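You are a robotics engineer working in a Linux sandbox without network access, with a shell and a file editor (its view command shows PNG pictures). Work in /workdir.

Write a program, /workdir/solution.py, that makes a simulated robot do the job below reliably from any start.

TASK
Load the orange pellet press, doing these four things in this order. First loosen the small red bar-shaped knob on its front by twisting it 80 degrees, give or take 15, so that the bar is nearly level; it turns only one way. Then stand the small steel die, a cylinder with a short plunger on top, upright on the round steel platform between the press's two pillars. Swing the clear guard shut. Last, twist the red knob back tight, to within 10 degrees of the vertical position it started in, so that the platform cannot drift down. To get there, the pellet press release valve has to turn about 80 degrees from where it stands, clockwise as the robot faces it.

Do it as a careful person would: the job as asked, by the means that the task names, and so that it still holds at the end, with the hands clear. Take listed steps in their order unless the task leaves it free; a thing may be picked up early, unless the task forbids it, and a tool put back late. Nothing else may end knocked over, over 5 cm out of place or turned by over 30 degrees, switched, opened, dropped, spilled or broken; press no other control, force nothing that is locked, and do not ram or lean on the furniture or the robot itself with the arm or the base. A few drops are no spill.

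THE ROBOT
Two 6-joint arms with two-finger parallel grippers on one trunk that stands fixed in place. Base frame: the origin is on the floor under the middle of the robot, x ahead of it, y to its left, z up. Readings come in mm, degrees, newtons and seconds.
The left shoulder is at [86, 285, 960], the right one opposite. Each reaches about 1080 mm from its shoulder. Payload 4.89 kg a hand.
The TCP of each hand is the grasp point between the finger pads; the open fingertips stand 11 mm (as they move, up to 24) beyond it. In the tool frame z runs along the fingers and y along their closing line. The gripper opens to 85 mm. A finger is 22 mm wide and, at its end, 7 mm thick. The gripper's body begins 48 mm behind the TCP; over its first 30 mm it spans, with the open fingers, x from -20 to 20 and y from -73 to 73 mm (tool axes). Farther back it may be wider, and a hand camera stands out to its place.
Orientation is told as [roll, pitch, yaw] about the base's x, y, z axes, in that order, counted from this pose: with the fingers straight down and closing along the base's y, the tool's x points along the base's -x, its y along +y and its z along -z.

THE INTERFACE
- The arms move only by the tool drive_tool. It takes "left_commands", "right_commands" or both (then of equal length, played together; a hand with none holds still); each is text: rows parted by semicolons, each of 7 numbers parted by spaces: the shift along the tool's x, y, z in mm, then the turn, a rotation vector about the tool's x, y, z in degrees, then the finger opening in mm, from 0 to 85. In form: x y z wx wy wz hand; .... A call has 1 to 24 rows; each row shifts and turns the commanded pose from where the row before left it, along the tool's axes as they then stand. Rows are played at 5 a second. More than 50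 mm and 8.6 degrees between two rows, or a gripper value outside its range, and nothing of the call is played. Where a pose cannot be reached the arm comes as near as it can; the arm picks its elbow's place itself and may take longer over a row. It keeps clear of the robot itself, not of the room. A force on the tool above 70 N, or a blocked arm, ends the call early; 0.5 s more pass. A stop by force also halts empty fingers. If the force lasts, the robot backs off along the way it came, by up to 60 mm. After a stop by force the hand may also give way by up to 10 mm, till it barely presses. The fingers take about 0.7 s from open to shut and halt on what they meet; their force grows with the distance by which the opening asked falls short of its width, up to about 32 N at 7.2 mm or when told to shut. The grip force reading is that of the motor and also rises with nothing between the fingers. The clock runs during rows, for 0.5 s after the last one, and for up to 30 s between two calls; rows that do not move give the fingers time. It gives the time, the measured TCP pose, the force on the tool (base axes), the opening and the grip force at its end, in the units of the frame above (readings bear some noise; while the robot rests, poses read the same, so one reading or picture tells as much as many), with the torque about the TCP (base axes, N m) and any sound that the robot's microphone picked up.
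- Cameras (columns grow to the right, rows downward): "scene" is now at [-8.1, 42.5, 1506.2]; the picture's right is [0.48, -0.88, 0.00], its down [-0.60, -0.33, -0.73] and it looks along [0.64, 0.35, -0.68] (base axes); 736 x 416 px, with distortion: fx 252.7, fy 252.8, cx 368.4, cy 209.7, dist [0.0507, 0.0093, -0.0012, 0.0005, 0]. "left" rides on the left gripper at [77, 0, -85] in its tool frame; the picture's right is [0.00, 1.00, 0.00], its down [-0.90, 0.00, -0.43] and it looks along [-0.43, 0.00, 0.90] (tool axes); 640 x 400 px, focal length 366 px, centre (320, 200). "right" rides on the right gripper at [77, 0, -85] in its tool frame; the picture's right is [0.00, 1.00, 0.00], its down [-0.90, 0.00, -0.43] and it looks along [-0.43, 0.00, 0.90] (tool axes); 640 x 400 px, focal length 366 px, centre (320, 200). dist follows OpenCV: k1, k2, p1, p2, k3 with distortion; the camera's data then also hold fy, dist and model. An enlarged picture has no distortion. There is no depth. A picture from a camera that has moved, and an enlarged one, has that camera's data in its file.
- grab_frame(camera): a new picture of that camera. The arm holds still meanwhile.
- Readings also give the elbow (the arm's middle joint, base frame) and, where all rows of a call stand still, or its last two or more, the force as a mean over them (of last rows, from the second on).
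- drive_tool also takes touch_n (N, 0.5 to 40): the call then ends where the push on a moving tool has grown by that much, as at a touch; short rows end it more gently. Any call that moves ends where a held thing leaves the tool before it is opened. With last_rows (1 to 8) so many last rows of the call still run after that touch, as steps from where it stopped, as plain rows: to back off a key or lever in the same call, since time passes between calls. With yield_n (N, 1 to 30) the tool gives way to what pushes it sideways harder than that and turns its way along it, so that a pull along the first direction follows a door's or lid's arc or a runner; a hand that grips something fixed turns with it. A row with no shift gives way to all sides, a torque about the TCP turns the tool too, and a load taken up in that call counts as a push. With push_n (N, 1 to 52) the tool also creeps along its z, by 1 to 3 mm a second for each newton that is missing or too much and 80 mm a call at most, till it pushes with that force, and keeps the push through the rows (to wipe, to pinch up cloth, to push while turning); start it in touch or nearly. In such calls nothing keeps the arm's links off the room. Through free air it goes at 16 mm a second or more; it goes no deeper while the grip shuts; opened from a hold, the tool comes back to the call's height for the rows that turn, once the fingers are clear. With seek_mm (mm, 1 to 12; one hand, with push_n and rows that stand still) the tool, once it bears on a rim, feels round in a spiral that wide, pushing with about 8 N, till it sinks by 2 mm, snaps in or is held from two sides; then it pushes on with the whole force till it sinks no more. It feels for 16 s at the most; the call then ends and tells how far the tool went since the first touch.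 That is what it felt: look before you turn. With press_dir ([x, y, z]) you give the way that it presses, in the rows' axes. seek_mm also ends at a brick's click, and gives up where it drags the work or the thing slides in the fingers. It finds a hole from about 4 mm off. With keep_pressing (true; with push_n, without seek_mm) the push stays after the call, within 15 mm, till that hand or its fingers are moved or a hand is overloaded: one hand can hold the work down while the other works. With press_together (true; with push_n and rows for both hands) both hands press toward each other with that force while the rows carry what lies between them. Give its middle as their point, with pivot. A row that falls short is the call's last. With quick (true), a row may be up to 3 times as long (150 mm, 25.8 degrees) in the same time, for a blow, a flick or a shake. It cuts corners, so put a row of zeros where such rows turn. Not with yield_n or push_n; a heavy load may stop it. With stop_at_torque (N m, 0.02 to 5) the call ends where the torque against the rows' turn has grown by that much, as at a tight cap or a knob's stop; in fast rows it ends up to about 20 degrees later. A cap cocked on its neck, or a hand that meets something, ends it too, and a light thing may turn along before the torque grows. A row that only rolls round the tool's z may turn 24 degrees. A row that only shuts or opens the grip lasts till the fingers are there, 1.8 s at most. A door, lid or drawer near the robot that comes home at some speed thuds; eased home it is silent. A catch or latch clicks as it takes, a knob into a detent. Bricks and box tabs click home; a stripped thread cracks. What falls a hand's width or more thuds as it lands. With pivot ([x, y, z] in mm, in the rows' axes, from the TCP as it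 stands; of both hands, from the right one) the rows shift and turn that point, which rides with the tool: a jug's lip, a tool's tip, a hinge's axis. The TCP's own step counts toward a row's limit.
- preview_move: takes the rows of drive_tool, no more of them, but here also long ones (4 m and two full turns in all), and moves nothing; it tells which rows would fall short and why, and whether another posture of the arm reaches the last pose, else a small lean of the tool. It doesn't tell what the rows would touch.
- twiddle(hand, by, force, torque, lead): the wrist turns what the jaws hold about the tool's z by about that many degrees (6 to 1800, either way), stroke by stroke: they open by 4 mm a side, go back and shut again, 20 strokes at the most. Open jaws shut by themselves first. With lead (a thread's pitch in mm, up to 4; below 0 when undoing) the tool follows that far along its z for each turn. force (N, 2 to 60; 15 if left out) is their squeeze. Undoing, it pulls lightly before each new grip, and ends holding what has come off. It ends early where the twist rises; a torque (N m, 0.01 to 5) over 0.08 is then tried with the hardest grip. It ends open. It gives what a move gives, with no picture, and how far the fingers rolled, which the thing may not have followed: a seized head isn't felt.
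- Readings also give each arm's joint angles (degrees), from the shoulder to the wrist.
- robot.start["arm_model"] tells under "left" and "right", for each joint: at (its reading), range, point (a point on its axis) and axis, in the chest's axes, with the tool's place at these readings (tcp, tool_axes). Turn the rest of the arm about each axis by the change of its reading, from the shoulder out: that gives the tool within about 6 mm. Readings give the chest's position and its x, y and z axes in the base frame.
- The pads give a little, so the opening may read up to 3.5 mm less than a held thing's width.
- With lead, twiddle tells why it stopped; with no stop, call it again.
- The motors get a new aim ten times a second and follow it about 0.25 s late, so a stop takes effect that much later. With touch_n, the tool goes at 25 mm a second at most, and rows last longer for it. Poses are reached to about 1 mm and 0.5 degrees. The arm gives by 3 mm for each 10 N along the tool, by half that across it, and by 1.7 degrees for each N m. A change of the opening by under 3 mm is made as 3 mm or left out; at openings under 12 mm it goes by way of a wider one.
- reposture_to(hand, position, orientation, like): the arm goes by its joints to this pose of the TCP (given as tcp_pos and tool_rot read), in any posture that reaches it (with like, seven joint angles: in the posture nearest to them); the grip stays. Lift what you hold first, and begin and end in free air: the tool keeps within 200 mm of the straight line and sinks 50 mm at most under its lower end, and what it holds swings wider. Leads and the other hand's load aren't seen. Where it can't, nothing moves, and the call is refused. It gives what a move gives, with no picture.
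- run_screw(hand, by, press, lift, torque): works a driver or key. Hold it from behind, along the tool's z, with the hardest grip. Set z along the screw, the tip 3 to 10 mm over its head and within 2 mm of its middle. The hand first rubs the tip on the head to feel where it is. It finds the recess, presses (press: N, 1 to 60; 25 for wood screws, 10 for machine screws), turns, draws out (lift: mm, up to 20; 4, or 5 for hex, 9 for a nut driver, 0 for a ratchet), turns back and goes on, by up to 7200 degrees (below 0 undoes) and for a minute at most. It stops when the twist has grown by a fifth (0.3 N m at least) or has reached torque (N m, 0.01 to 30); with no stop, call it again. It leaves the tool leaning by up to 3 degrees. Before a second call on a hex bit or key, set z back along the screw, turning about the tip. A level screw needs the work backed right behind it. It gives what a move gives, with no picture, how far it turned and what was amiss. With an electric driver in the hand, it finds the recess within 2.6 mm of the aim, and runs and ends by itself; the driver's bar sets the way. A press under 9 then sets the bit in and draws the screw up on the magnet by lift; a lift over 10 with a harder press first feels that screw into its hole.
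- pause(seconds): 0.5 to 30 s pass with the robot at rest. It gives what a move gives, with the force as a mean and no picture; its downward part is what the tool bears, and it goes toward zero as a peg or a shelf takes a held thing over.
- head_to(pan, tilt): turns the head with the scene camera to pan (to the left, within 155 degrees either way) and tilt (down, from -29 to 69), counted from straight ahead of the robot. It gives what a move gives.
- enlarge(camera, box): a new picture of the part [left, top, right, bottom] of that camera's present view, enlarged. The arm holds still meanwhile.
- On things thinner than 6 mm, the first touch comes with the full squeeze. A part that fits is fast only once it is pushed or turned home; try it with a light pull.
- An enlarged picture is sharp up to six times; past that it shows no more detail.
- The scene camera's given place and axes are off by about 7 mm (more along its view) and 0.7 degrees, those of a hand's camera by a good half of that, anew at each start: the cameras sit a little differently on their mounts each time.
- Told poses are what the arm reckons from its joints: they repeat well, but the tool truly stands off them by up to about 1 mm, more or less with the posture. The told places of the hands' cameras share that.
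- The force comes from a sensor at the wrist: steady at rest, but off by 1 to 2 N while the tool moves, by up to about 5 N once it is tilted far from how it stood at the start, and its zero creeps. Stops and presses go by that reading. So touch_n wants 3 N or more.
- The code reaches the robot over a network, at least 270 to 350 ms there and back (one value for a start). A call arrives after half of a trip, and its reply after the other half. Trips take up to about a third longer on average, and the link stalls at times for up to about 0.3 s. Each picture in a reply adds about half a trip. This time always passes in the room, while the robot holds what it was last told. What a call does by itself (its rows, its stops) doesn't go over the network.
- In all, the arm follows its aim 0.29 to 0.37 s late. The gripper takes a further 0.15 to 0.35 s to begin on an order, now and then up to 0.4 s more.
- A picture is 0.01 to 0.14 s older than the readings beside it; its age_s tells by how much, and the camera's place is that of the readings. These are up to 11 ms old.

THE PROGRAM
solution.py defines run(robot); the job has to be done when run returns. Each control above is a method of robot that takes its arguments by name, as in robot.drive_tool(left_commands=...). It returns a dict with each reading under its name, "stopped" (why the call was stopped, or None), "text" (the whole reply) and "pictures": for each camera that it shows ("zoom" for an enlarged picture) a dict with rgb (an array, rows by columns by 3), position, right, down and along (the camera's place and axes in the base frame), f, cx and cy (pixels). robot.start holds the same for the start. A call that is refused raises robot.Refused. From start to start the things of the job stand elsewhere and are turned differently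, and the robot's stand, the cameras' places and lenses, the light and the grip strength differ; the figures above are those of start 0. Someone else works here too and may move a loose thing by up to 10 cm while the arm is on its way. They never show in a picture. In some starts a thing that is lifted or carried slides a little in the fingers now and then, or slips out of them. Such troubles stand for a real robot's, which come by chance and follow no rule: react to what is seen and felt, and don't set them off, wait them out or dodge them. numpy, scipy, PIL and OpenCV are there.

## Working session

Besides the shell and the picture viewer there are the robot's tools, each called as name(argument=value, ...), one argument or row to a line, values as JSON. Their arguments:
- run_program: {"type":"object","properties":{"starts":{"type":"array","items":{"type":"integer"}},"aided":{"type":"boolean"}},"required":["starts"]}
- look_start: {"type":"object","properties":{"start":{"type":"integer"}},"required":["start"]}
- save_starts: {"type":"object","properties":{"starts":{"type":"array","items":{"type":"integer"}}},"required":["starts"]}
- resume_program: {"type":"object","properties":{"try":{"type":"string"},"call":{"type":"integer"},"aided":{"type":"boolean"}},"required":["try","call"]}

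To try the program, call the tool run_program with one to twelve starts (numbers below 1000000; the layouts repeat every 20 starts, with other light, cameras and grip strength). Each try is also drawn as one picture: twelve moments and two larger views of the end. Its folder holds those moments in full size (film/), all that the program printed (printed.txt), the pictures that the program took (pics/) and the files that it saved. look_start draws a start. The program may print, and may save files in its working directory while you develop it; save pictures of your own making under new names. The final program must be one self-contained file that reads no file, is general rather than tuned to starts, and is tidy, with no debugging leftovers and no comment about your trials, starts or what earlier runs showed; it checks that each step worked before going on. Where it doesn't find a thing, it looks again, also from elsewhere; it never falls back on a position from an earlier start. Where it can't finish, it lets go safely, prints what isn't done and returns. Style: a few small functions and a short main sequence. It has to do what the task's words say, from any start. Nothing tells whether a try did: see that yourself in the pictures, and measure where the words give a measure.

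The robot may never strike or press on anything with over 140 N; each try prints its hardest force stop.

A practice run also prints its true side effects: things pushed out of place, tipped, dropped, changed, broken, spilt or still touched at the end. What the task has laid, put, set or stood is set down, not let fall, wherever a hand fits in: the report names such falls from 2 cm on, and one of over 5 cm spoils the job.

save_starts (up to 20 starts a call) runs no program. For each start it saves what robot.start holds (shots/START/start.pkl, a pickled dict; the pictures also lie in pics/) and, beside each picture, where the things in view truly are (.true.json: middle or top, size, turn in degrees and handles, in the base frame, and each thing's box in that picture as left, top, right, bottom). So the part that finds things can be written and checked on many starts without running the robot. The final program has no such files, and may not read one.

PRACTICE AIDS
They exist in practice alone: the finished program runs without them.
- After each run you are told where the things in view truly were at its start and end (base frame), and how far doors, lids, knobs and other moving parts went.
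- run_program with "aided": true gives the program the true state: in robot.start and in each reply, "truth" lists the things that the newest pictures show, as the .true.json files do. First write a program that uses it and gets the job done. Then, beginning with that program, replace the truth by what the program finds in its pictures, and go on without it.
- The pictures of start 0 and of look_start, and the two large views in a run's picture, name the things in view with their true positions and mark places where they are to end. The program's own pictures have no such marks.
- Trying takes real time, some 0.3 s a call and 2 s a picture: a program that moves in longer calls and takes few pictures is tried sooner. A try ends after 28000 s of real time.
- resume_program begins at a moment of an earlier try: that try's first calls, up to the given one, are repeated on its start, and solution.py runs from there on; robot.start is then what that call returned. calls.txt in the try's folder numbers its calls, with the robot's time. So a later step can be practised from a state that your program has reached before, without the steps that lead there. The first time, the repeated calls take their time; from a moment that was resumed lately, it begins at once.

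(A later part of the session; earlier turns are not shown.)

```bash
cd /workdir; sed -n 420,800p solution.py
```

```text
    points = np.linspace(start, end, count + 2)[1:-1]
    return np.stack([points, points + unit(np.subtract(end, start))])


def ring(centre, radius, count, axis=Z, arc=(0, 360)):
    angles = np.radians(np.linspace(*arc, count, endpoint=False) + [[0], [2]])[..., None]
    return centre + radius * (np.cos(angles) * np.eye(3)[(axis + 1) % 3] + np.sin(angles) * np.eye(3)[(axis + 2) % 3])


def post_outline(x, y, radius, low, high, eye, count):
    toward = np.array([eye[0] - x, eye[1] - y, 0])
    turns = spin(Z, np.degrees(np.arccos(radius / norm(toward))) * np.array([1, -1]))
    sides = apply(turns, radius * unit(toward)[None])[:, 0]
    return join(*(line([x, y, low] + side, [x, y, high] + side, count) for side in sides))


def box_outline(corners, rounding, eye, spacing):
    """The silhouette of a box with rounded edges."""
    corners, lines = np.array(corners, float), []
    inner = corners + [[rounding], [-rounding]]
    facing = np.array([eye < corners[0], eye > corners[1]])
    for axis, i, j in itertools.product((X, Y, Z), (0, 1), (0, 1)):
        p, q = (axis + 1) % 3, (axis + 2) % 3
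        if facing[i, p] != facing[j, q]:
            ends = inner.copy()
            ends[:, p], ends[:, q] = inner[i, p], inner[j, q]
            out = unit(np.cross(ends[1] - ends[0], eye - ends[0]))
            out *= rounding * np.sign(out[p] * (2 * i - 1) + out[q] * (2 * j - 1))
            lines.append(line(*(ends + out), int(norm(ends[1] - ends[0]) / spacing)))
    return join(*lines)


def press_outline(eye):
    return join(box_outline(BODY, 5, eye, 16), box_outline(BEAM, 3, eye, 14), ring((-163, 60, 912), 42, 30, X),
                *(line((-40.5, -80, z), (-40.5, 80, z)) for z in (1112, 1132)),
                *(line((-40.5, y, 1112), (-40.5, y, 1158), 6) for y in (-80, 80)),
                *(post_outline(20, y, 16, PRESS_TOP, 1070, eye, 7) for y in (-90, 90)),
                *(ring((-115, y, PRESS_TOP), 7, 6) for y in (-130, 115)),
                ring((0, 0, PLATFORM_TOP), 42, 20))


def die_outline(eye):
    """The edges of the die that it does not itself hide from the eye."""
    parts = (DIE_RADIUS, 0, DIE_HEIGHT), (PLUNGER_RADIUS, DIE_HEIGHT, PLUNGER_TOP)
    edges = join(ring((0, 0, 0), DIE_RADIUS - 0.2, 22), ring((0, 0, DIE_HEIGHT - 0.4), DIE_RADIUS - 0.3, 32),
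                 ring((0, 0, PLUNGER_TOP - 0.3), PLUNGER_RADIUS - 0.2, 16),
                 *(post_outline(0, 0, *part, eye, 6) for part in parts if norm(eye[:2]) > 1.4 * DIE_RADIUS))
    x, y, z = (edges[0] + unit(eye - edges[0]) * np.arange(2, 70, 2)[:, None, None]).T
    hidden = [(np.hypot(x, y) < radius - 0.7) & (z > low + 0.7) & (z < high - 0.7) for radius, low, high in parts]
    return edges[:, ~np.any(hidden, (0, 2))]


# ---------------------------------------------------------------- pictures

class Picture:
    def __init__(self, camera, data):
        self.camera, self.rgb, self.focal = camera, data["rgb"], data["f"]
        self.centre = np.array([data["cx"], data["cy"]]) - 0.5
        self.told = np.eye(4)
        self.told[:3] = np.column_stack([data[key] for key in ("right", "down", "along", "position")])
        self.levels = np.sqrt(self.rgb.astype(np.float32) + 4)
        self.pose, self.fields = self.told, {}

    def place(self, press, mount):
        """Put the camera into the press frame."""
        self.pose = inv(press) @ self.told @ mount
        return self

    @property
    def eye(self):
        return self.pose[:3, 3]

    def project(self, points):
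        local = apply(inv(self.pose), points)
        return self.centre + self.focal * local[..., :2] / np.maximum(local[..., 2:], 1)

    def shows(self, points):
        pixels = self.project(points)
        return ((pixels > 0) & (pixels < self.rgb.shape[1::-1])).all(-1)

    def blobs(self, hues, saturation, height):
        """Patches of a colour as (area, centre), both on a level plane at the height, largest first."""
        hsv = cv2.cvtColor(cv2.GaussianBlur(self.rgb, (0, 0), 1), cv2.COLOR_RGB2HSV)
        mask = cv2.inRange(hsv, (hues[0], saturation, 35), (hues[1], 255, 255))
        _, _, stats, centres = cv2.connectedComponentsWithStats(cv2.morphologyEx(mask, cv2.MORPH_OPEN, np.ones((3, 3))))
        found = []
        for area, pixel in zip(stats[1:, cv2.CC_STAT_AREA], centres[1:]):
            ray = self.pose[:3, :3] @ [*(pixel - self.centre) / self.focal, 1]
            depth = (height - self.eye[2]) / min(ray[2], -1e-3)
            found.append((area * (depth / self.focal) ** 2, self.eye + depth * ray))
        return sorted((blob for blob in found if norm(blob[1] - self.eye) < 1700), key=lambda blob: -blob[0])

    def gradients(self, blur):
        smooth = cv2.GaussianBlur(self.levels, (0, 0), blur)
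        return cv2.Sobel(smooth, -1, 1, 0) * blur / 8, cv2.Sobel(smooth, -1, 0, 1) * blur / 8

    def edge_field(self, blur):
        """For each pixel, the edge's direction as a doubled angle's cosine and sine, fading where there is none."""
        if blur not in self.fields:
            gx, gy = self.gradients(blur)
            power = (gx * gx + gy * gy).sum(-1) + 0.3 ** 2
            self.fields[blur] = np.dstack([(gy * gy - gx * gx).sum(-1) / power, -2 * (gx * gy).sum(-1) / power])
        return self.fields[blur]

    def match(self, outline, poses, blur):
        """For each pose, how well the outline lies along edges of the picture, from about 0 to 1; blur is in mm."""
        distance = np.median(norm(apply(poses, outline[0, :1])[:, 0] - self.eye, axis=-1))
        field = self.edge_field(max(0.8, round(float(blur * self.focal / distance), 1)))
        scores = []
        for batch in np.array_split(poses, len(poses) // 2000 + 1):
            points, onward = (self.project(apply(batch, part)).astype(np.float32) for part in outline)
            dx, dy = np.moveaxis(onward - points, -1, 0)
            edge = cv2.remap(field, points, None, cv2.INTER_LINEAR)
            scores.append(((edge[..., 0] * (dx * dx - dy * dy) + edge[..., 1] * 2 * dx * dy)
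                           / (dx * dx + dy * dy + 1e-9)).mean(-1))
        return np.concatenate(scores)

    def nearest_edges(self, pixels, reach):
        """For a projected outline: the strongest edge within reach across it, the way across, and a weight."""
        along = unit(pixels[1] - pixels[0] + 1e-9)
        across, offsets = along[:, ::-1] * [1, -1], np.linspace(-reach, reach, 49)
        places = (pixels[0][:, None] + offsets[:, None] * across[:, None]).astype(np.float32)
        slope = np.stack([cv2.remap(g, places, None, cv2.INTER_CUBIC) for g in self.gradients(1.0)], -1)
        strength = (norm(np.einsum("nkcd,nd->nkc", slope, across), axis=-1)
                    - norm(np.einsum("nkcd,nd->nkc", slope, along), axis=-1))
        best = np.argmax(strength * np.exp(-(offsets / reach) ** 2 / 4), 1)
        each = np.arange(len(best))
        return places[each, best], across, np.clip(2 * strength[each, best], 0, 1) * (best % 48 > 0)


def refine(pictures, project, spread, reaches):
    """The small corrections, expected within spread, that put project(picture, corrections) onto the edges."""
    spread = np.array(spread, float)
    fit = np.zeros(len(spread))
    for reach in reaches:
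        rows, misses = [np.diag(1 / spread)], [fit / spread]
        for picture in pictures:
            edges, across, weight = picture.nearest_edges(project(picture, fit), reach)
            miss, *nudged = (((project(picture, fit + nudge)[0] - edges) * across).sum(1)
                             for nudge in [0, *np.eye(len(fit)) * 0.01])
            weight = np.sqrt(weight / (1 + (3 * miss / reach) ** 2))
            rows.append(((nudged - miss) / 0.01 * weight).T)
            misses.append(miss * weight)
        fit -= np.linalg.lstsq(np.vstack(rows), np.concatenate(misses), rcond=None)[0]
    return fit


def take(cell, camera, part=None):
    """A new picture, placed in the press frame as well as that is known."""
    reply = cell.call("enlarge", camera=camera, box=part) if part else cell.call("grab_frame", camera=camera)
    picture = Picture(camera, reply["pictures"]["zoom" if part else camera])
    return picture.place(cell.press[camera], cell.mount.get(camera, np.eye(4)))


def head_view(cell, point, width):
    """Turn the head to a point of the base frame and enlarge a stretch this wide there."""
    ahead, left, up = point - np.array([-20, 0, 1520])
    cell.call("head_to", pan=float(np.degrees(np.arctan2(left, ahead))),
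              tilt=float(np.clip(np.degrees(np.arctan2(-up, np.hypot(ahead, left))), -25, 65)))
    lens = cell.robot.start["pictures"]["scene"]
    rows, columns = lens["rgb"].shape[:2]
    share = min(0.9, width * lens["f"] / norm([ahead, left, up]) / columns)
    return take(cell, "scene", [int(size * (1 + k * share) / 2) for k in (-1, 1) for size in (columns, rows)])


def hand_view(cell, hands, target, distances, headings, dips, roll=0):
    """Bring a hand's camera to the best of these viewpoints round the target and take a picture."""
    distance, heading, dip, turn = grid(distances, headings, dips, sorted({roll, -roll}))
    cameras = shift(*target) @ aim(heading, dip) @ spin(Z, turn) @ shift(z=-distance) @ spin(Y, -4)
    bias = np.abs(heading - np.mean(headings)) / 200 + np.abs(dip - np.mean(dips)) / 200
    plan = choose(cell, (cameras @ inv(HAND_CAMERA))[:, None], 85, bias, hands)
    rest(cell, but=plan.hand)
    travel(cell, plan.hand, plan.joints[0])
    if cell.opening[plan.hand] < 70:
        cell.grip(plan.hand, 85)
    return take(cell, plan.hand)


# ---------------------------------------------------------------- finding things

SURE = 0.45                             # an outline that matches this well is the thing itself


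def fit_press(cell, pictures, guess, span, yaws):
    """Fit the press near a guess, and the camera's seat on its mount; returns whether the pictures bear it out."""
    camera, first, found = pictures[0].camera, pictures[0], []
    steps = np.arange(-span, span + 1, 4)
    for yaw in yaws:
        first.place(guess @ spin(Z, yaw), np.eye(4))
        poses = shift(*grid(steps, steps))
        scores = first.match(press_outline(first.eye)[:, ::2], poses, 3)
        found.append((scores.max(), guess @ spin(Z, yaw) @ poses[scores.argmax()]))
    guess = max(found, key=lambda entry: entry[0])[1]
    outlines = {picture: press_outline(picture.place(guess, np.eye(4)).eye) for picture in pictures}

    def poses_of(fit):
        return guess @ rigid([*fit[:2], 0], [0, 0, fit[2]]), rigid(fit[3:6], fit[6:])

    def project(picture, fit):
        return picture.place(*poses_of(fit)).project(outlines[picture])

    seat = np.array([6, 6, 11, 0.7, 0.7, 0.7]) * (1 if camera == "scene" else 0.6)
    press, mount = poses_of(refine(pictures, project, [20, 20, 2, *seat], (14, 12, 10, 8, 6, 5, 4, 3, 3)))
    score = min(picture.place(press, mount).match(outlines[picture], np.eye(4)[None], 1)[0] for picture in pictures)
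    if score < 0.35:
        return False
    cell.press[camera], cell.mount[camera] = press, mount
    for hand in set(SIDE) - set(cell.surveyed):
        cell.press[hand] = press
    return True


def spot_press(cell):
    """Try the orange patches that the head now sees; returns whether one is the press."""
    for area, point in take(cell, "scene").blobs((10, 16), 160, 960)[:3]:
        guess = shift(*point[:2]) @ spin(Z, np.degrees(np.arctan2(point[1], point[0]))) @ shift(80, 50)
        if area > 8000 and fit_press(cell, [head_view(cell, point + [0, 0, 30], 1000)], guess, 100, range(-66, 67, 3)):
            return True
    return False


def find_press(cell):
    """Find the press with the head; if need be, take the arms out of the view and look round."""
    if not spot_press(cell):
        for hand in SIDE:
            cell.move(hand, [shift(z=120) @ cell.tool(hand)])
        rest(cell)
        for pan in (50, 0, -50, 100, -100):
            cell.call("head_to", pan=pan, tilt=35)
            if spot_press(cell):
                break
        else:
            raise Trouble("the press was not found")
    cell.things.update(FIXTURES)
    note_guard(cell, GUARD_OPEN)


def survey(cell, hand):
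    """Before a hand's first work, fix the press and its camera's seat from a high, a low and a rolled picture."""
    if hand in cell.surveyed:
        return
    for distances in ((400, 460), (480, 540), (380, 420)):
        with suppress(Trouble):
            pictures = [hand_view(cell, [hand], (-80, -30, 1010), distances, np.arange(-60, 61, 10), dips, roll)
                        for dips, roll in (((48, 54, 60), 0), ((18, 24, 30), 0), ((24, 32, 40), 75))]
            if fit_press(cell, pictures[::-1], cell.press[hand], 48, np.arange(-4, 5, 2)):
                return
    raise Trouble(f"the {hand} camera does not make out the press")


def go_to(cell, hand, flip, pose, opening):
    """Bring a hand to the pose where a piece of work begins, with the other arm out of the way."""
    survey(cell, hand)
    rest(cell, but=hand)
    if opening < cell.opening[hand]:
        cell.grip(hand, opening)
    travel(cell, hand, solve_joints(hand, flip, cell.press[hand] @ pose))
    if opening > cell.opening[hand]:
        cell.grip(hand, opening)


def note_guard(cell, angle):
    cell.things["guard"] = box((-28, -230, 975), (5, 0, 1105), guard_pose(angle))


def note_die(cell, die):
    cell.things["die"] = post(*die[:3], die[2] + PLUNGER_TOP, PLUNGER_TOP - 20 if die[4] else DIE_RADIUS + 2)


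def note_jar(cell, picture):
    """Keep the arms off the green-lidded jar, if the picture shows it on the bench."""
    for area, point in picture.blobs((45, 90), 90, BENCH_TOP + 108):
        if area > 1500 and BENCH[0][0] < point[0] < 300 and -1000 < point[1] < BENCH[1][1]:
            cell.things["jar"] = post(*point[:2], BENCH_TOP, BENCH_TOP + 120, 45)
            return


def read_angle(picture, pose_of, angles, corners, rounding, spacing, least):
    """The angle at which a box that turns on a hinge best fits the picture, or None if it is not seen."""
    steps, scores = np.arange(-3, 3.1, 0.75), []
    nudges = shift(*picture.pose[:3, :2] @ grid(steps, steps))
    for angle in angles:
        outline = box_outline(corners, rounding, (inv(pose_of(angle)) @ picture.pose)[:3, 3], spacing)
        scores.append(picture.match(outline, nudges @ pose_of(angle), 0.5).max())
    return angles[np.argmax(scores)] if max(scores) > least else None


def ground(x, y):
    """The height of what a die would stand on; NaN where none can stand."""
    def over(block, margin):
        return (np.abs(x - (block[0][0] + block[1][0]) / 2) < (block[1][0] - block[0][0]) / 2 + margin) & (
            np.abs(y - (block[0][1] + block[1][1]) / 2) < (block[1][1] - block[0][1]) / 2 + margin)

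    return np.select([np.hypot(x, y) < 45, over(BODY, 3), over(BODY, 15) | over(MILL, 5), over(BENCH, 0)],
                     [PLATFORM_TOP, PRESS_TOP, np.nan, BENCH_TOP], np.nan)


def facing(picture, states):
    """Poses of the die, spun about its axis so that the eye lies toward -x, and the eye in each of them."""
    poses = die_pose(states)
    x, y, z = np.einsum("...ij,...i->j...", poses[..., :3, :3], picture.eye - poses[..., :3, 3])
    return poses @ spin(Z, np.degrees(np.arctan2(-y, -x))), np.stack([-np.hypot(x, y), 0 * y, z], -1)


def fit_die(picture, states, blur):
    """The die's state, near one of these, that fits best, with a score that grows with the edges it accounts for."""
    tops = states[:, :3] + [0, 0, DIE_HEIGHT]
    states = states[picture.shows(tops) & (norm(tops - picture.eye, axis=1) > 75)]
    if not len(states):
        return 0, None
    poses, eyes = facing(picture, states)
    views = np.round(np.arctan2(eyes[:, 2] - 22, -eyes[:, 0]) * 6) + 100 * np.round(np.log2(norm(eyes, axis=1)))
    scores = np.zeros(len(states))
    for view in set(views):
        alike = views == view
        scores[alike] = picture.match(die_outline(eyes[alike].mean(0)), poses[alike], blur)
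    state, outline = states[scores.argmax()], die_outline(eyes[scores.argmax()])
    reach = max(2, 2.3 * blur * picture.focal / norm(state[:3] - picture.eye))

    def project(_, fit):
        return picture.project(apply(facing(picture, state + [*fit, 0])[0], outline))

    state = state + [*refine([picture], project, (4, 4, 4, 8), reach * np.array([1, 1, 0.7, 0.5, 0.4])), 0]
    pose, eye = facing(picture, state)
    outline = die_outline(eye)
    return picture.match(outline, pose[None], 1.0)[0] * np.sqrt(outline.shape[1] / 70), state


def search_die(picture, around=(0, -300), span=600):
    """The score and state of what looks most like the die, standing or fallen, on the bench or the press."""
    def states(middle, reach, spacing, headings, tilt):
        x, y, heading = grid(*(at + np.arange(-reach, reach + 1, spacing) for at in middle[:2]), headings)
        found = np.column_stack([x, y, ground(x, y), heading, np.full(len(x), tilt)])
        in_the_open = (x < 0) | (np.hypot(x, y) < 45) | (x < 280) & (y < BODY[0][1])
        return found[np.isfinite(found[:, 2]) & in_the_open]

    fits = [fit_die(picture, states(around, span, 2.5, [0], 0), 1.3)]
    if fits[0][0] < SURE:
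        rough = sorted((fit_die(picture, states(around, span, 4.5, [heading], tilt), 2.0)
                        for heading in range(-180, 180, 12) for tilt in FALLEN_TILTS), key=itemgetter(0))[-5:]
        fits += rough + [fit_die(picture, states(state, 7, 1, state[3] + np.arange(-8, 9, 2), state[4]), 0.8)
                         for score, state in rough if score > 0]
    score, state = max(fits, key=itemgetter(0))
    if score <= 0:
        return 0, None
    level = min((BENCH_TOP, PRESS_TOP, PLATFORM_TOP), key=lambda height: abs(height - state[2]))
    along = picture.pose[:3, 2]
    return score, np.array([*state[:2] + along[:2] * (level - state[2]) / min(along[2], -0.5), level, *state[3:]])


def sight_die(cell, hand, around, span):
    """The state of the die if the hand's camera now sees it near that place, else None."""
    score, die = search_die(take(cell, hand), around, span)
    return die if score > SURE else None


def views_of_bench(cell):
    """Pictures from the head, then from the hands' cameras on several sides."""
    for target in ((-50, -340, 880), (-100, -40, 930), (-100, -650, 880)):
        picture = head_view(cell, apply(cell.press["scene"], np.array([target]))[0], 800)
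        note_jar(cell, picture)
        yield picture
    for target in ((-100, -400, 880), (100, -370, 880), (-200, -100, 880), (-60, 0, 1020), (-150, 180, 880)):
        with suppress(Trouble):
            dips = (15, 25, 35) if target[2] > PRESS_TOP else (45, 55, 65)
            yield hand_view(cell, tuple(SIDE), target, (350, 420, 500), np.arange(-60, 61, 15), dips)


def find_die(cell):
    """Look until the die is seen beyond doubt, or else take the best match of all views."""
    rest(cell)
    best = SURE, None
    for picture in views_of_bench(cell):
        best = max(best, search_die(picture), key=itemgetter(0))
        if best[0] > SURE + 0.1:
            break
    if best[1] is None:
        raise Trouble("the die was not found")
    return best[1]
```

```bash
cd /workdir; sed -n 800,1170p solution.py
```

```text
def look_round(cell):
    find_press(cell)
    note_die(cell, find_die(cell))
    survey(cell, "left" if cell.press["scene"][1, 3] > 0 else "right")
# ---------------------------------------------------------------- the valve

def valve_path(angles, lean, slant, roll):
    """Tool poses that hold the bar at these angles, with the fingertips just short of its wider stem.

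    The hand leans along the bar, and slants down a little so that the fingers' links clear the bench.
    """
    lean, slant, roll = (np.asarray(value)[..., None] for value in (lean, slant, roll))
    depth = 8 * np.cos(np.radians(lean)) - 5 * np.sin(np.radians(lean)) - 2.5
    return (shift(*VALVE_AT) @ spin(Y, slant) @ spin(X, angles) @ aim(0, lean - slant) @ spin(Z, roll)
            @ shift(z=depth - fingertip(12)))


def read_valve(picture):
    return read_angle(picture, valve_pose, np.arange(-10, 101, 1), VALVE_BAR, 4, 2, 0.45)


def plan_twist(cell, start, goal):
    lean, slant, roll = grid(np.arange(10, 61, 5), (4, 7, 10, 14), (0, 180))
    arcs = valve_path(np.linspace(start, goal, 9), lean, slant, roll)
    paths = np.concatenate([arcs[:, :1] @ shift(z=[-50, -25]), arcs, arcs[:, -1:] @ shift(z=[-25, -50])], 1)
    return choose(cell, paths, 30, lean / 40 + (slant > 10), skip=["valve"])


def twist_valve(cell, start, goal):
    """Grip the bar, turn it and let go; returns the angle that it is then seen at."""
    plan = plan_twist(cell, start, goal)
    hand, path = plan.hand, plan.path
    go_to(cell, hand, plan.flip, path[0], 30)
    try:
        cell.move(hand, path[1:3], step=5, touch_n=8)
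        width = cell.grip(hand, 0)
        if not 7 < width < 20:
            raise Trouble(f"the fingers shut to {width} mm, not on the valve's bar")
        cell.move(hand, cell.tool(hand) @ inv(path[2]) @ path[3:-2], turn=4)
    finally:
        cell.grip(hand, 30)
        cell.move(hand, [cell.tool(hand) @ shift(z=-50)], step=20)
    return read_valve(take(cell, hand))


def look_at_valve(cell):
    for dips in ((25, 35), (45, 55), (15, 20)):
        with suppress(Trouble):
            angle = read_valve(hand_view(cell, cell.surveyed, VALVE_AT, (250, 320, 400), np.arange(-40, 41, 10), dips))
            if angle is not None:
                return angle
    raise Trouble("the valve's bar is not seen")


def set_valve(cell, goal, tolerance):
    """Turn the bar to the goal; what it lags behind the fingers is added to the next twist."""
    lag = 0
    for slack in range(5):
        try:
            angle = twist_valve(cell, cell.valve, goal + lag)
            if angle is not None:
                lag = np.clip(lag + goal - angle, -18, 18)
        except Trouble as trouble:
            print(f"Trying the valve again: {trouble}")
            angle, lag = None, lag / 2
        cell.valve = look_at_valve(cell) if angle is None else angle
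        if abs(cell.valve - goal) <= tolerance + slack:
            return
    raise Trouble("the valve does not get to its angle")


# ---------------------------------------------------------------- the die

STAND_OFF = 85
HEADINGS = np.arange(-174, 175, 6)
DIPS, ROLLS = grid((-60, -45, -30, -15, 0, 8, 12, 16, 20, 25, 30, 36, 42, 46, 49, 52, 56, 62, 72, 84), (0, 180))
# the tool in the die's frame, with the fingers round its body above the middle
GRIPS = shift(z=31 + 6 * np.sin(np.radians(2 * DIPS))) @ aim(0, DIPS) @ spin(Z, ROLLS) @ shift(z=-2 - abs(DIPS) / 7)
PLATFORM = np.array([0, 0, PLATFORM_TOP, 0, 0])
STOPOVERS = np.array([(-88, y, PRESS_TOP, 0, 0) for y in (-45, -100, -155, 10)]
                     + [(x, y, BENCH_TOP, 0, 0) for x, y in ((-220, -150), (-220, -260), (-100, -300))])
LYING_STOPOVERS = np.array([(*place, BENCH_TOP, heading, 90) for place in ((-220, -270), (-90, -340))
                            for heading in (-130, 180, 130)])
ARMS = list(itertools.product(SIDE, (-1, 1)))
Carry = namedtuple("Carry", "hand flip grip heading target way")


def turned(die, headings):
    return die + np.multiply.outer(headings, [0, 0, 0, 1, 0])


def clear_of(die):
    """The state in the free, just before the die goes to its place or after it has left it."""
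    return die + {PLATFORM_TOP: [-88, 0, 14, 0, 0], PRESS_TOP: [0, 0, 34, 0, 0], BENCH_TOP: [0, 0, 25, 0, 0]}[die[2]]


def grips_at(cell, die, hand, flip):
    """For each of the grips and headings: the cost of taking or leaving the die so, then the joint angles.

    A standing die is alike from all sides. A fallen one may be taken only a little askew: the fingers square it.
    """
    allowed = np.abs(HEADINGS) <= (24 if die[4] else 180)
    held, free = ((die_pose(turned(state, HEADINGS[allowed])) @ GRIPS[:, None]).reshape(-1, 1, 4, 4)
                  for state in (die, clear_of(die)))
    paths = np.concatenate([held @ shift(z=[-STAND_OFF, -40, 0]), free], 1)
    joints, cost = path_costs(cell, hand, flip, paths, 80, skip=["die"])
    grip, heading = grid(range(len(GRIPS)), HEADINGS[allowed])
    cost += ROLLS[grip] / 90 + (8 + np.abs(heading) if die[4] else BLOCKED * (DIPS[grip] < 5))
    if die[2] == PLATFORM_TOP:
        cost += np.abs(heading) / 60 + BLOCKED * ((DIPS > 16) | (ROLLS > 0))[grip]
    table = np.full((len(GRIPS), len(HEADINGS), 7), BLOCKED, np.float32)
    table[:, allowed] = np.column_stack([cost, np.nan_to_num(joints[:, -1])]).reshape(len(GRIPS), -1, 7)
    return table


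def carry_way(cell, hand, flip, grip, start, end):
    """Tool poses that carry the die between two states, low and over the bench, where a slip does least harm."""
    def risk_of(states):
        joints = solve_joints(hand, flip, cell.press[hand] @ die_pose(states) @ grip)
        risk = cell.risk(hand, joints, 56, skip=["die"], load=np.append((inv(grip) @ [0, 0, 28, 1])[:3], 36))
        if len(states) > 2:
            risk[1:] += BLOCKED * (np.abs(np.diff(joints, axis=0)).max(-1) > 20)
            risk += np.nan_to_num(states[:, 2] - ground(*states.T[:2]), nan=150).clip(0) / 500
        return risk + BLOCKED * (states[:, :2] < fence).any(1)

    fence = min(BENCH[0][0] + 60, start[0]), min(start[1], end[1]) - 110
    end = end - [0, 0, 0, 360 * round((end[3] - start[3]) / 360), 0]
    straight = np.linspace(start, end, 30)
    gaps = gaps_to_solids(straight[:, :4] * [1, 1, 0, 0] + [0, 0, 900, 60], [FIXTURES["body"]])
    corners = np.array([start, *[straight[max(0, np.argmax(gaps < 0) - 1)]] * 2, end])
    corners[1:3, 2] = start[2], end[2]
    step = np.array([20, 20, 20, 5, 5 if start[4] > end[4] else 1e-3])
    return die_pose(trace(route(cell.rng, corners, step, risk_of), step)) @ grip


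def plan_carry(cell, die):
    """Plan the next leg of the die's way: onto the platform if one grip allows it, else to a stopover."""
    places = [die, PLATFORM, *(place for place in STOPOVERS if norm(place - die) > 30)]
    if die[4]:
        places += [die * [1, 1, 1, 0, 0], *(place for place in LYING_STOPOVERS if norm(place - die) > 30)]
    grips = np.array([[grips_at(cell, place, *arm) for arm in ARMS] for place in places])
    best = grips[1:, ..., 0].min(-1)
    legs = (best[:, None] + best[None]).min((2, 3)) + 1
    onward = np.append(0, (legs[1:] + np.append(0, legs[1:, 0])).min(1))
    taking, leaving = grips[0, ..., :, None, :], grips[1:, ..., None, :, :]
    swing = np.abs(taking[..., 1:] - leaving[..., 1:]).max(-1) / 100
    totals = taking[..., 0] + leaving[..., 0] + swing ** 3 + onward[:, None, None, None, None]
    for _ in range(12):
        place, arm, grip, *ends = np.unravel_index(totals.argmin(), totals.shape)
        if totals.min() >= BLOCKED:
            break
        start, end = (turned(at, HEADINGS[i]) for at, i in zip((die, places[place + 1]), ends))
        with suppress(Trouble):
            way = carry_way(cell, *ARMS[arm], GRIPS[grip], clear_of(start), clear_of(end))
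            return Carry(*ARMS[arm], GRIPS[grip], HEADINGS[ends[0]], end, way)
        totals[:, arm] += 0.5
        totals[place, arm] += 0.5
        totals[place, arm, grip] = BLOCKED
    raise Trouble("no grip takes the die any nearer to the platform")


def plan_slide(cell, die):
    """If the die stands too far off for a sure grip round its body: a plan to draw it nearer by its plunger."""
    if die[4] or die[2] != BENCH_TOP:
        return None
    places = die[:3] + 60 * spin(Z, HEADINGS)[:, :3, 0]
    solids = [solid for name, solid in cell.things.items() if name not in ("bench", "die")]
    room = np.minimum(gaps_to_solids(np.insert(places, 3, 0, 1), solids), places[:, 0] - BENCH[0][0])
    distance = norm(apply(cell.press["scene"], places)[:, :2], axis=1)
    way = places[np.argmax(room.clip(max=100) - distance / 2)] - die[:3]
    held = shift(*die[:3] + [0, 0, 60]) @ aim(*grid(HEADINGS, range(20, 73, 4))) @ shift(z=7 - fingertip(25))
    paths = np.concatenate([held[:, None] @ shift(z=[-STAND_OFF, -40, 0]),
                            shift(*np.outer(way, [0.1, 0.5, 1])) @ shift(z=1) @ held[:, None]], 1)
    with suppress(Trouble):
        plan = choose(cell, paths, 45, skip=["die"])
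        if all(grips_at(cell, die, *arm)[..., 0].min() > plan.cost + 1 for arm in ARMS):
            return plan
    return None


def is_at(die, state, tolerance=6):
    """Whether the die was seen, and both its ends are near where they would be in that state."""
    ends = np.array([[0, 0, 0], [0, 0, PLUNGER_TOP]])
    return die is not None and norm(apply(die_pose(die), ends) - apply(die_pose(state), ends), axis=1).max() < tolerance


def holds_die(cell, hand):
    return cell.opening[hand] == 0 and abs(cell.now[f"{hand}_grip_width"] - 2 * DIE_RADIUS) < 5


def held_die(cell, hand, grip, target):
    """The place under the held die, which is turned as for the target, as the camera sees it now."""
    expected = cell.tool(hand) @ inv(grip)
    slid = np.column_stack(grid(np.arange(-16, 17, 2), (-3, 0, 3), np.arange(-20, 13, 2)))
    foot = die_pose(target)[:3, 3] - target[:3]
    states = np.column_stack([apply(expected, slid) - foot, np.tile(target[3:], (len(slid), 1))])
    score, die = fit_die(take(cell, hand), states, 1.3)
    if not holds_die(cell, hand):
        raise Trouble("the die is no longer in the fingers")
    return die[:3] if score > SURE else expected[:3, 3] - foot


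def pick_up(cell, hand, die, grasp):
    cell.move(hand, [grasp @ shift(z=-55)], step=20)
    cell.move(hand, [grasp], step=5, touch_n=6)
    seen = sight_die(cell, hand, die, 60)
    if seen is not None and norm(seen[:2] - die[:2]) > 8:
        raise Trouble("the die has been moved")
    width = cell.grip(hand, 0)
    if not holds_die(cell, hand):
        raise Trouble(f"the fingers shut to {width} mm, not on the die")


def touch_down(cell, hand, depth):
    """Lower the die until it bears on what is under it."""
    if not cell.drive(hand, [shift(z=-depth) @ cell.tool(hand)], step=1.0, touch_n=4):
        raise Trouble("nothing was felt under the die")


def set_down(cell, hand, grip, target):
    """Put the held die on the target. Under the anvil there is little room, so the platform's rim is felt first."""
    on_platform = target[2] == PLATFORM_TOP
    offset = target[:3] + ([-44, 0, 9] if on_platform else [0, 0, 9]) - held_die(cell, hand, grip, target)
    cell.move(hand, [shift(z=max(offset[2], 0)) @ cell.tool(hand), shift(*offset) @ cell.tool(hand)], step=12)
    touch_down(cell, hand, 22)
    if on_platform:
        inward = target[:2] - held_die(cell, hand, grip, target)[:2]
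        raised = shift(z=3.5) @ cell.tool(hand)
        cell.move(hand, [raised], step=2)
        if cell.drive(hand, [shift(*inward) @ raised], step=3, touch_n=8):
            cell.move(hand, [shift(x=-44) @ raised], step=8)
            raise Trouble("the die did not go in under the anvil")
        touch_down(cell, hand, 10)


def let_go(cell, hand, opening):
    """Open the fingers, draw back and look for the die."""
    cell.grip(hand, opening)
    here = cell.tool(hand)[:3, 3]
    withdraw(cell, hand, STAND_OFF)
    return sight_die(cell, hand, here, 160)


def slide_die(cell, die, plan):
    """Draw the die along the bench. Returns where it is then seen, or None if the hand's camera has lost it."""
    hand = plan.hand
    go_to(cell, hand, plan.flip, plan.path[0], 45)
    seen = sight_die(cell, hand, die, 140)
    if not is_at(seen, die):
        return seen
    path = shift(*seen[:3] - die[:3]) @ plan.path
    with suppress(Trouble):
        cell.move(hand, path[1:3], step=5, touch_n=6)
        if abs(cell.grip(hand, 0) - 2 * PLUNGER_RADIUS) < 5:
            cell.move(hand, path[3:], step=5, touch_n=20)
    return let_go(cell, hand, 45)


def carry_die(cell, die, plan):
    """Carry the die one leg of its way. Returns where it is then seen, or None if the hand's camera has lost it."""
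    hand = plan.hand
    go_to(cell, hand, plan.flip, die_pose(turned(die, plan.heading)) @ plan.grip @ shift(z=-STAND_OFF), 80)
    seen = sight_die(cell, hand, die, 140)
    if not is_at(seen, die):
        return seen
    try:
        pick_up(cell, hand, seen, die_pose(turned(seen, plan.heading)) @ plan.grip)
        cell.move(hand, [shift(z=3) @ cell.tool(hand), *plan.way], step=22, turn=6)
        set_down(cell, hand, plan.grip, plan.target)
        note_die(cell, plan.target)
    except Trouble as trouble:
        print(f"Looking for the die again: {trouble}")
        if holds_die(cell, hand):
            with suppress(Trouble):
                cell.drive(hand, [shift(z=-190) @ cell.tool(hand)], step=3, touch_n=4)
    return let_go(cell, hand, 80)


def load_die(cell):
    die = find_die(cell)
    for _ in range(20):
        note_die(cell, die)
        try:
            slide = plan_slide(cell, die)
            die = slide_die(cell, die, slide) if slide else carry_die(cell, die, plan_carry(cell, die))
        except Trouble as trouble:
            print(f"Trying the die again: {trouble}")
            die = None
        if is_at(die, PLATFORM, 7):
            note_die(cell, die)
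            return
        if die is None:
            cell.things.pop("die", None)
            die = find_die(cell)
    raise Trouble("the die does not get onto the platform")


# ---------------------------------------------------------------- the guard

def guard_path(angles, dip, first, last):
    """Tool poses whose shut fingertips bear on the pane's outside, turning from one heading to another."""
    dip, first, last = (np.asarray(value)[..., None] for value in (dip, first, last))
    tips = (guard_pose(angles) @ [-11, -170, 1082, 1])[:, :3]
    return shift(*tips.T) @ aim(last + (first - last) * angles / GUARD_OPEN, dip) @ shift(z=4 - fingertip(0))


def read_guard(cell):
    for dips in ((30, 40), (15, 25), (50, 60)):
        with suppress(Trouble):
            picture = hand_view(cell, cell.surveyed, (-130, 20, 1040), (380, 450), np.arange(-30, 51, 10), dips)
            angle = read_angle(picture, guard_pose, np.arange(-2, 116, 0.5), GUARD_PANE, 0.5, 6, 0.4)
            if angle is not None:
                note_guard(cell, angle)
                return angle
    raise Trouble("the guard is not seen")


def push_guard(cell, start, force):
    """Swing the guard round with the shut fingertips and press it home."""
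    dip, first, last = grid((30, 40, 50, 60), np.arange(-80, -29, 10), np.arange(-30, 31, 10))
    arcs = guard_path(np.linspace(start + 20, 4, 17), dip, first, last)
    paths = np.concatenate([shift(z=60) @ arcs[:, :1], arcs], 1)
    plan = choose(cell, paths, 0, dip / 100 + np.abs(last) / 100, skip=["guard"])
    hand, path = plan.hand, plan.path
    go_to(cell, hand, plan.flip, path[0], 0)
    try:
        cell.move(hand, path[1:], step=14, turn=4)
        cell.drive(hand, [shift(x=22) @ path[-1]], step=1.5, touch_n=force)
    finally:
        note_guard(cell, 0)
        withdraw(cell, hand, 70)


def shut_guard(cell):
    angle = read_guard(cell)
    for force in (10, 25, 40):
        try:
            push_guard(cell, angle, force)
        except Trouble as trouble:
            print(f"Trying the guard again: {trouble}")
        angle = read_guard(cell)
        if angle < 2:
            return
    raise Trouble(f"the guard stays {angle} degrees open")


# ---------------------------------------------------------------- the job

def run(robot):
    cell = Cell(robot)
    steps = [("find the press and the die", lambda: look_round(cell)),
             ("loosen the valve", lambda: set_valve(cell, VALVE_LOOSE, 8)),
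             ("stand the die on the platform", lambda: load_die(cell)),
             ("shut the guard", lambda: shut_guard(cell)),
             ("tighten the valve", lambda: set_valve(cell, VALVE_TIGHT, 4)),
             ("clear the hands", lambda: rest(cell))]
    for done, (name, step) in enumerate(steps):
        try:
            step()
        except Trouble as trouble:
            print(f"Stopped: {trouble}. Not done: {', '.join(name for name, _ in steps[done:])}.")
            with suppress(Trouble):
                rest(cell)
            return
    print("The press is loaded.")
```

View /workdir/runs/036_start505/film.png

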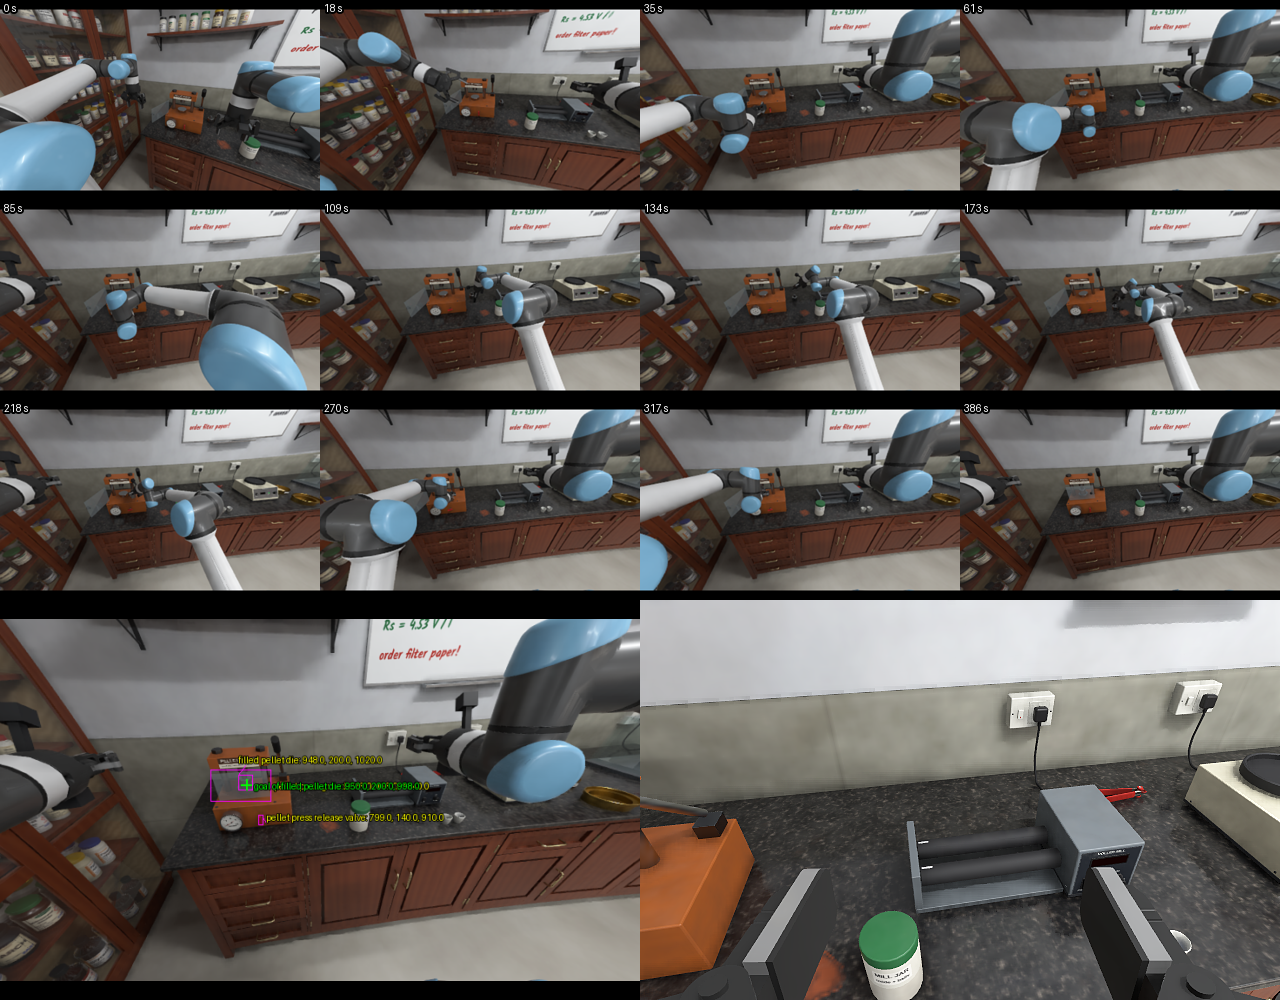

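```bash
cd /workdir; cat /tmp/dry_all.txt; cat runs/036_start505/calls.txt | cut -c1-150 | sed -n 40,150p; ls runs/036_start505/pics | head -100 | tr '\n' ' '
```

```text
BAD 0/4000 The press is loaded. die [  0.8  -1.6 998.    0.    0. ] worst (115.0, 'travel', 'die/lo16:-10 jar/lo3:20 bench/lo9:56') hops 65 slips 0 16s
BAD 8/4008 The press is loaded. die [ -0.3  -0.4 998.    0.    0. ] worst (108.6, 'travel', 'die/lo14:-4 bench/lo9:27 body/lo24:58') hops 64 slips 1 20s
done 60
40 73.1 s head_to
41 73.6 s enlarge
42 76.0 s reposture_to
43 77.6 s reposture_to
44 79.3 s reposture_to
45 79.6 s grab_frame
46 81.4 s reposture_to
47 83.0 s reposture_to
48 84.5 s reposture_to
49 84.9 s grab_frame
50 86.9 s reposture_to
51 88.5 s reposture_to
52 90.2 s reposture_to
53 90.6 s grab_frame
54 93.2 s drive_tool
55 95.4 s reposture_to
56 97.5 s reposture_to
57 99.9 s reposture_to
58 102.5 s reposture_to
59 104.9 s reposture_to
60 107.0 s reposture_to
61 109.1 s reposture_to
62 111.2 s reposture_to
63 111.5 s grab_frame
64 116.5 s drive_tool
65 118.7 s drive_tool
66 122.5 s drive_tool
67 124.5 s drive_tool
68 126.6 s drive_tool
69 127.0 s grab_frame
70 133.8 s reposture_to
71 135.7 s reposture_to
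72 137.5 s reposture_to
73 139.8 s drive_tool
74 140.2 s grab_frame
75 142.0 s drive_tool
76 145.5 s drive_tool
77 145.8 s grab_frame
78 149.1 s drive_tool
79 152.1 s drive_tool
80 155.2 s drive_tool
81 157.3 s drive_tool
82 157.7 s grab_frame
83 164.4 s reposture_to
84 165.9 s reposture_to
85 167.3 s reposture_to
86 167.8 s grab_frame
87 169.6 s drive_tool
88 173.2 s drive_tool
89 173.6 s grab_frame
90 178.1 s drive_tool
91 180.8 s drive_tool
92 182.8 s drive_tool
93 183.2 s grab_frame
94 190.3 s reposture_to
95 192.2 s reposture_to
96 194.2 s reposture_to
97 196.0 s reposture_to
98 197.6 s reposture_to
99 199.7 s reposture_to
100 201.8 s reposture_to
101 204.0 s reposture_to
102 204.3 s grab_frame
103 206.2 s drive_tool
104 209.6 s drive_tool
105 210.1 s grab_frame
106 212.7 s drive_tool
107 217.7 s drive_tool
108 218.1 s grab_frame
109 220.0 s drive_tool
110 224.2 s drive_tool
111 226.4 s drive_tool
112 229.4 s drive_tool
113 229.8 s grab_frame
114 236.7 s reposture_to
115 238.6 s reposture_to
116 240.7 s reposture_to
117 242.9 s reposture_to
118 245.0 s reposture_to
119 247.5 s reposture_to
120 250.0 s reposture_to
121 251.7 s reposture_to
122 253.3 s reposture_to
123 255.9 s reposture_to
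124 258.3 s drive_tool
125 258.7 s grab_frame
126 260.8 s drive_tool
127 264.2 s drive_tool
128 264.6 s grab_frame
129 267.1 s drive_tool
130 269.7 s drive_tool
131 272.2 s drive_tool
132 274.3 s drive_tool
133 274.7 s grab_frame
134 279.6 s reposture_to
135 280.9 s reposture_to
136 282.2 s reposture_to
137 282.6 s grab_frame
138 284.4 s drive_tool
139 287.9 s drive_tool
140 288.2 s grab_frame
141 290.8 s drive_tool
142 293.7 s drive_tool
143 294.2 s grab_frame
144 296.6 s drive_tool
145 300.8 s drive_tool
146 301.2 s grab_frame
147 302.9 s drive_tool
148 306.9 s drive_tool
149 309.4 s drive_tool
150 311.5 s drive_tool
000_left.json 000_left.png 000_right.json 000_right.png 000_scene.json 000_scene.png 001_scene.json 001_scene.png 003_zoom.json 003_zoom.png 018_zoom.json 018_zoom.png 023_left.json 023_left.png 028_left.json 028_left.png 033_left.json 033_left.png 046_left.json 046_left.png 053_zoom.json 053_zoom.png 058_right.json 058_right.png 063_right.json 063_right.png 068_right.json 068_right.png 081_right.json 081_right.png 089_right.json 089_right.png 095_right.json 095_right.png 099_right.json 099_right.png 105_right.json 105_right.png 110_right.json 110_right.png 114_right.json 114_right.png 119_right.json 119_right.png 129_right.json 129_right.png 133_right.json 133_right.png 137_right.json 137_right.png 143_right.json 143_right.png 157_left.json 157_left.png 160_left.json 160_left.png 166_left.json 166_left.png 170_left.json 170_left.png 174_left.json 174_left.png 177_left.json 177_left.png 181_left.json 181_left.png 187_left.json 187_left.png 192_left.json 192_left.png 208_left.json 208_left.png 220_left.json 220_left.png 
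```

```bash
cd /workdir; cat runs/035_start416/printed.txt; cat runs/035_start416/calls.txt | cut -c1-80 | sed -n 40,90p | tr '\n' ';'; ls runs/035_start416/pics | grep png | tr '\n' ' '
python3 - <<'E'
from PIL import Image
names=['105_right','110_right','114_right','119_right','129_right','133_right']
ims=[Image.open(f'/workdir/runs/036_start505/pics/{n}.png').convert('RGB') for n in names]
W,H=ims[0].size
out=Image.new('RGB',(W*2,H*3))
for i,im in enumerate(ims): out.paste(im,((i%2)*W,(i//2)*H))
out.save('/tmp/m505.png')
E
```

```text
Looking for the die again: the fingers shut to 0.0 mm, not on the die
The press is loaded.
40 68.6 s head_to;41 69.0 s enlarge;42 78.3 s reposture_to;43 81.0 s reposture_to;44 83.2 s reposture_to;45 85.4 s reposture_to;46 87.2 s reposture_to;47 89.0 s reposture_to;48 90.8 s reposture_to;49 93.0 s drive_tool;50 93.3 s grab_frame;51 95.0 s drive_tool;52 98.1 s drive_tool;53 98.4 s grab_frame;54 103.2 s drive_tool;55 105.7 s drive_tool;56 107.7 s drive_tool;57 108.0 s grab_frame;58 115.0 s reposture_to;59 116.5 s reposture_to;60 117.9 s reposture_to;61 118.3 s grab_frame;62 120.0 s drive_tool;63 123.1 s drive_tool;64 123.4 s grab_frame;65 125.8 s drive_tool;66 131.1 s drive_tool;67 131.5 s grab_frame;68 133.3 s drive_tool;69 137.1 s drive_tool;70 139.2 s drive_tool;71 141.1 s drive_tool;72 141.5 s grab_frame;73 148.2 s reposture_to;74 150.2 s reposture_to;75 151.9 s reposture_to;76 153.6 s reposture_to;77 155.4 s reposture_to;78 157.3 s reposture_to;79 157.6 s grab_frame;80 159.4 s drive_tool;81 162.6 s drive_tool;82 162.9 s grab_frame;83 166.4 s drive_tool;84 169.5 s drive_tool;85 169.8 s grab_frame;86 172.0 s drive_tool;87 175.5 s drive_tool;88 175.8 s grab_frame;89 177.4 s drive_tool;90 181.3 s drive_tool;000_left.png 000_right.png 000_scene.png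 001_scene.png 003_zoom.png 018_zoom.png 023_left.png 027_left.png 033_left.png 046_left.png 052_zoom.png 064_left.png 068_left.png 073_left.png 078_left.png 082_left.png 086_left.png 092_left.png 101_left.png 104_left.png 108_left.png 112_left.png 119_left.png 123_left.png 140_left.png 152_left.png 
```

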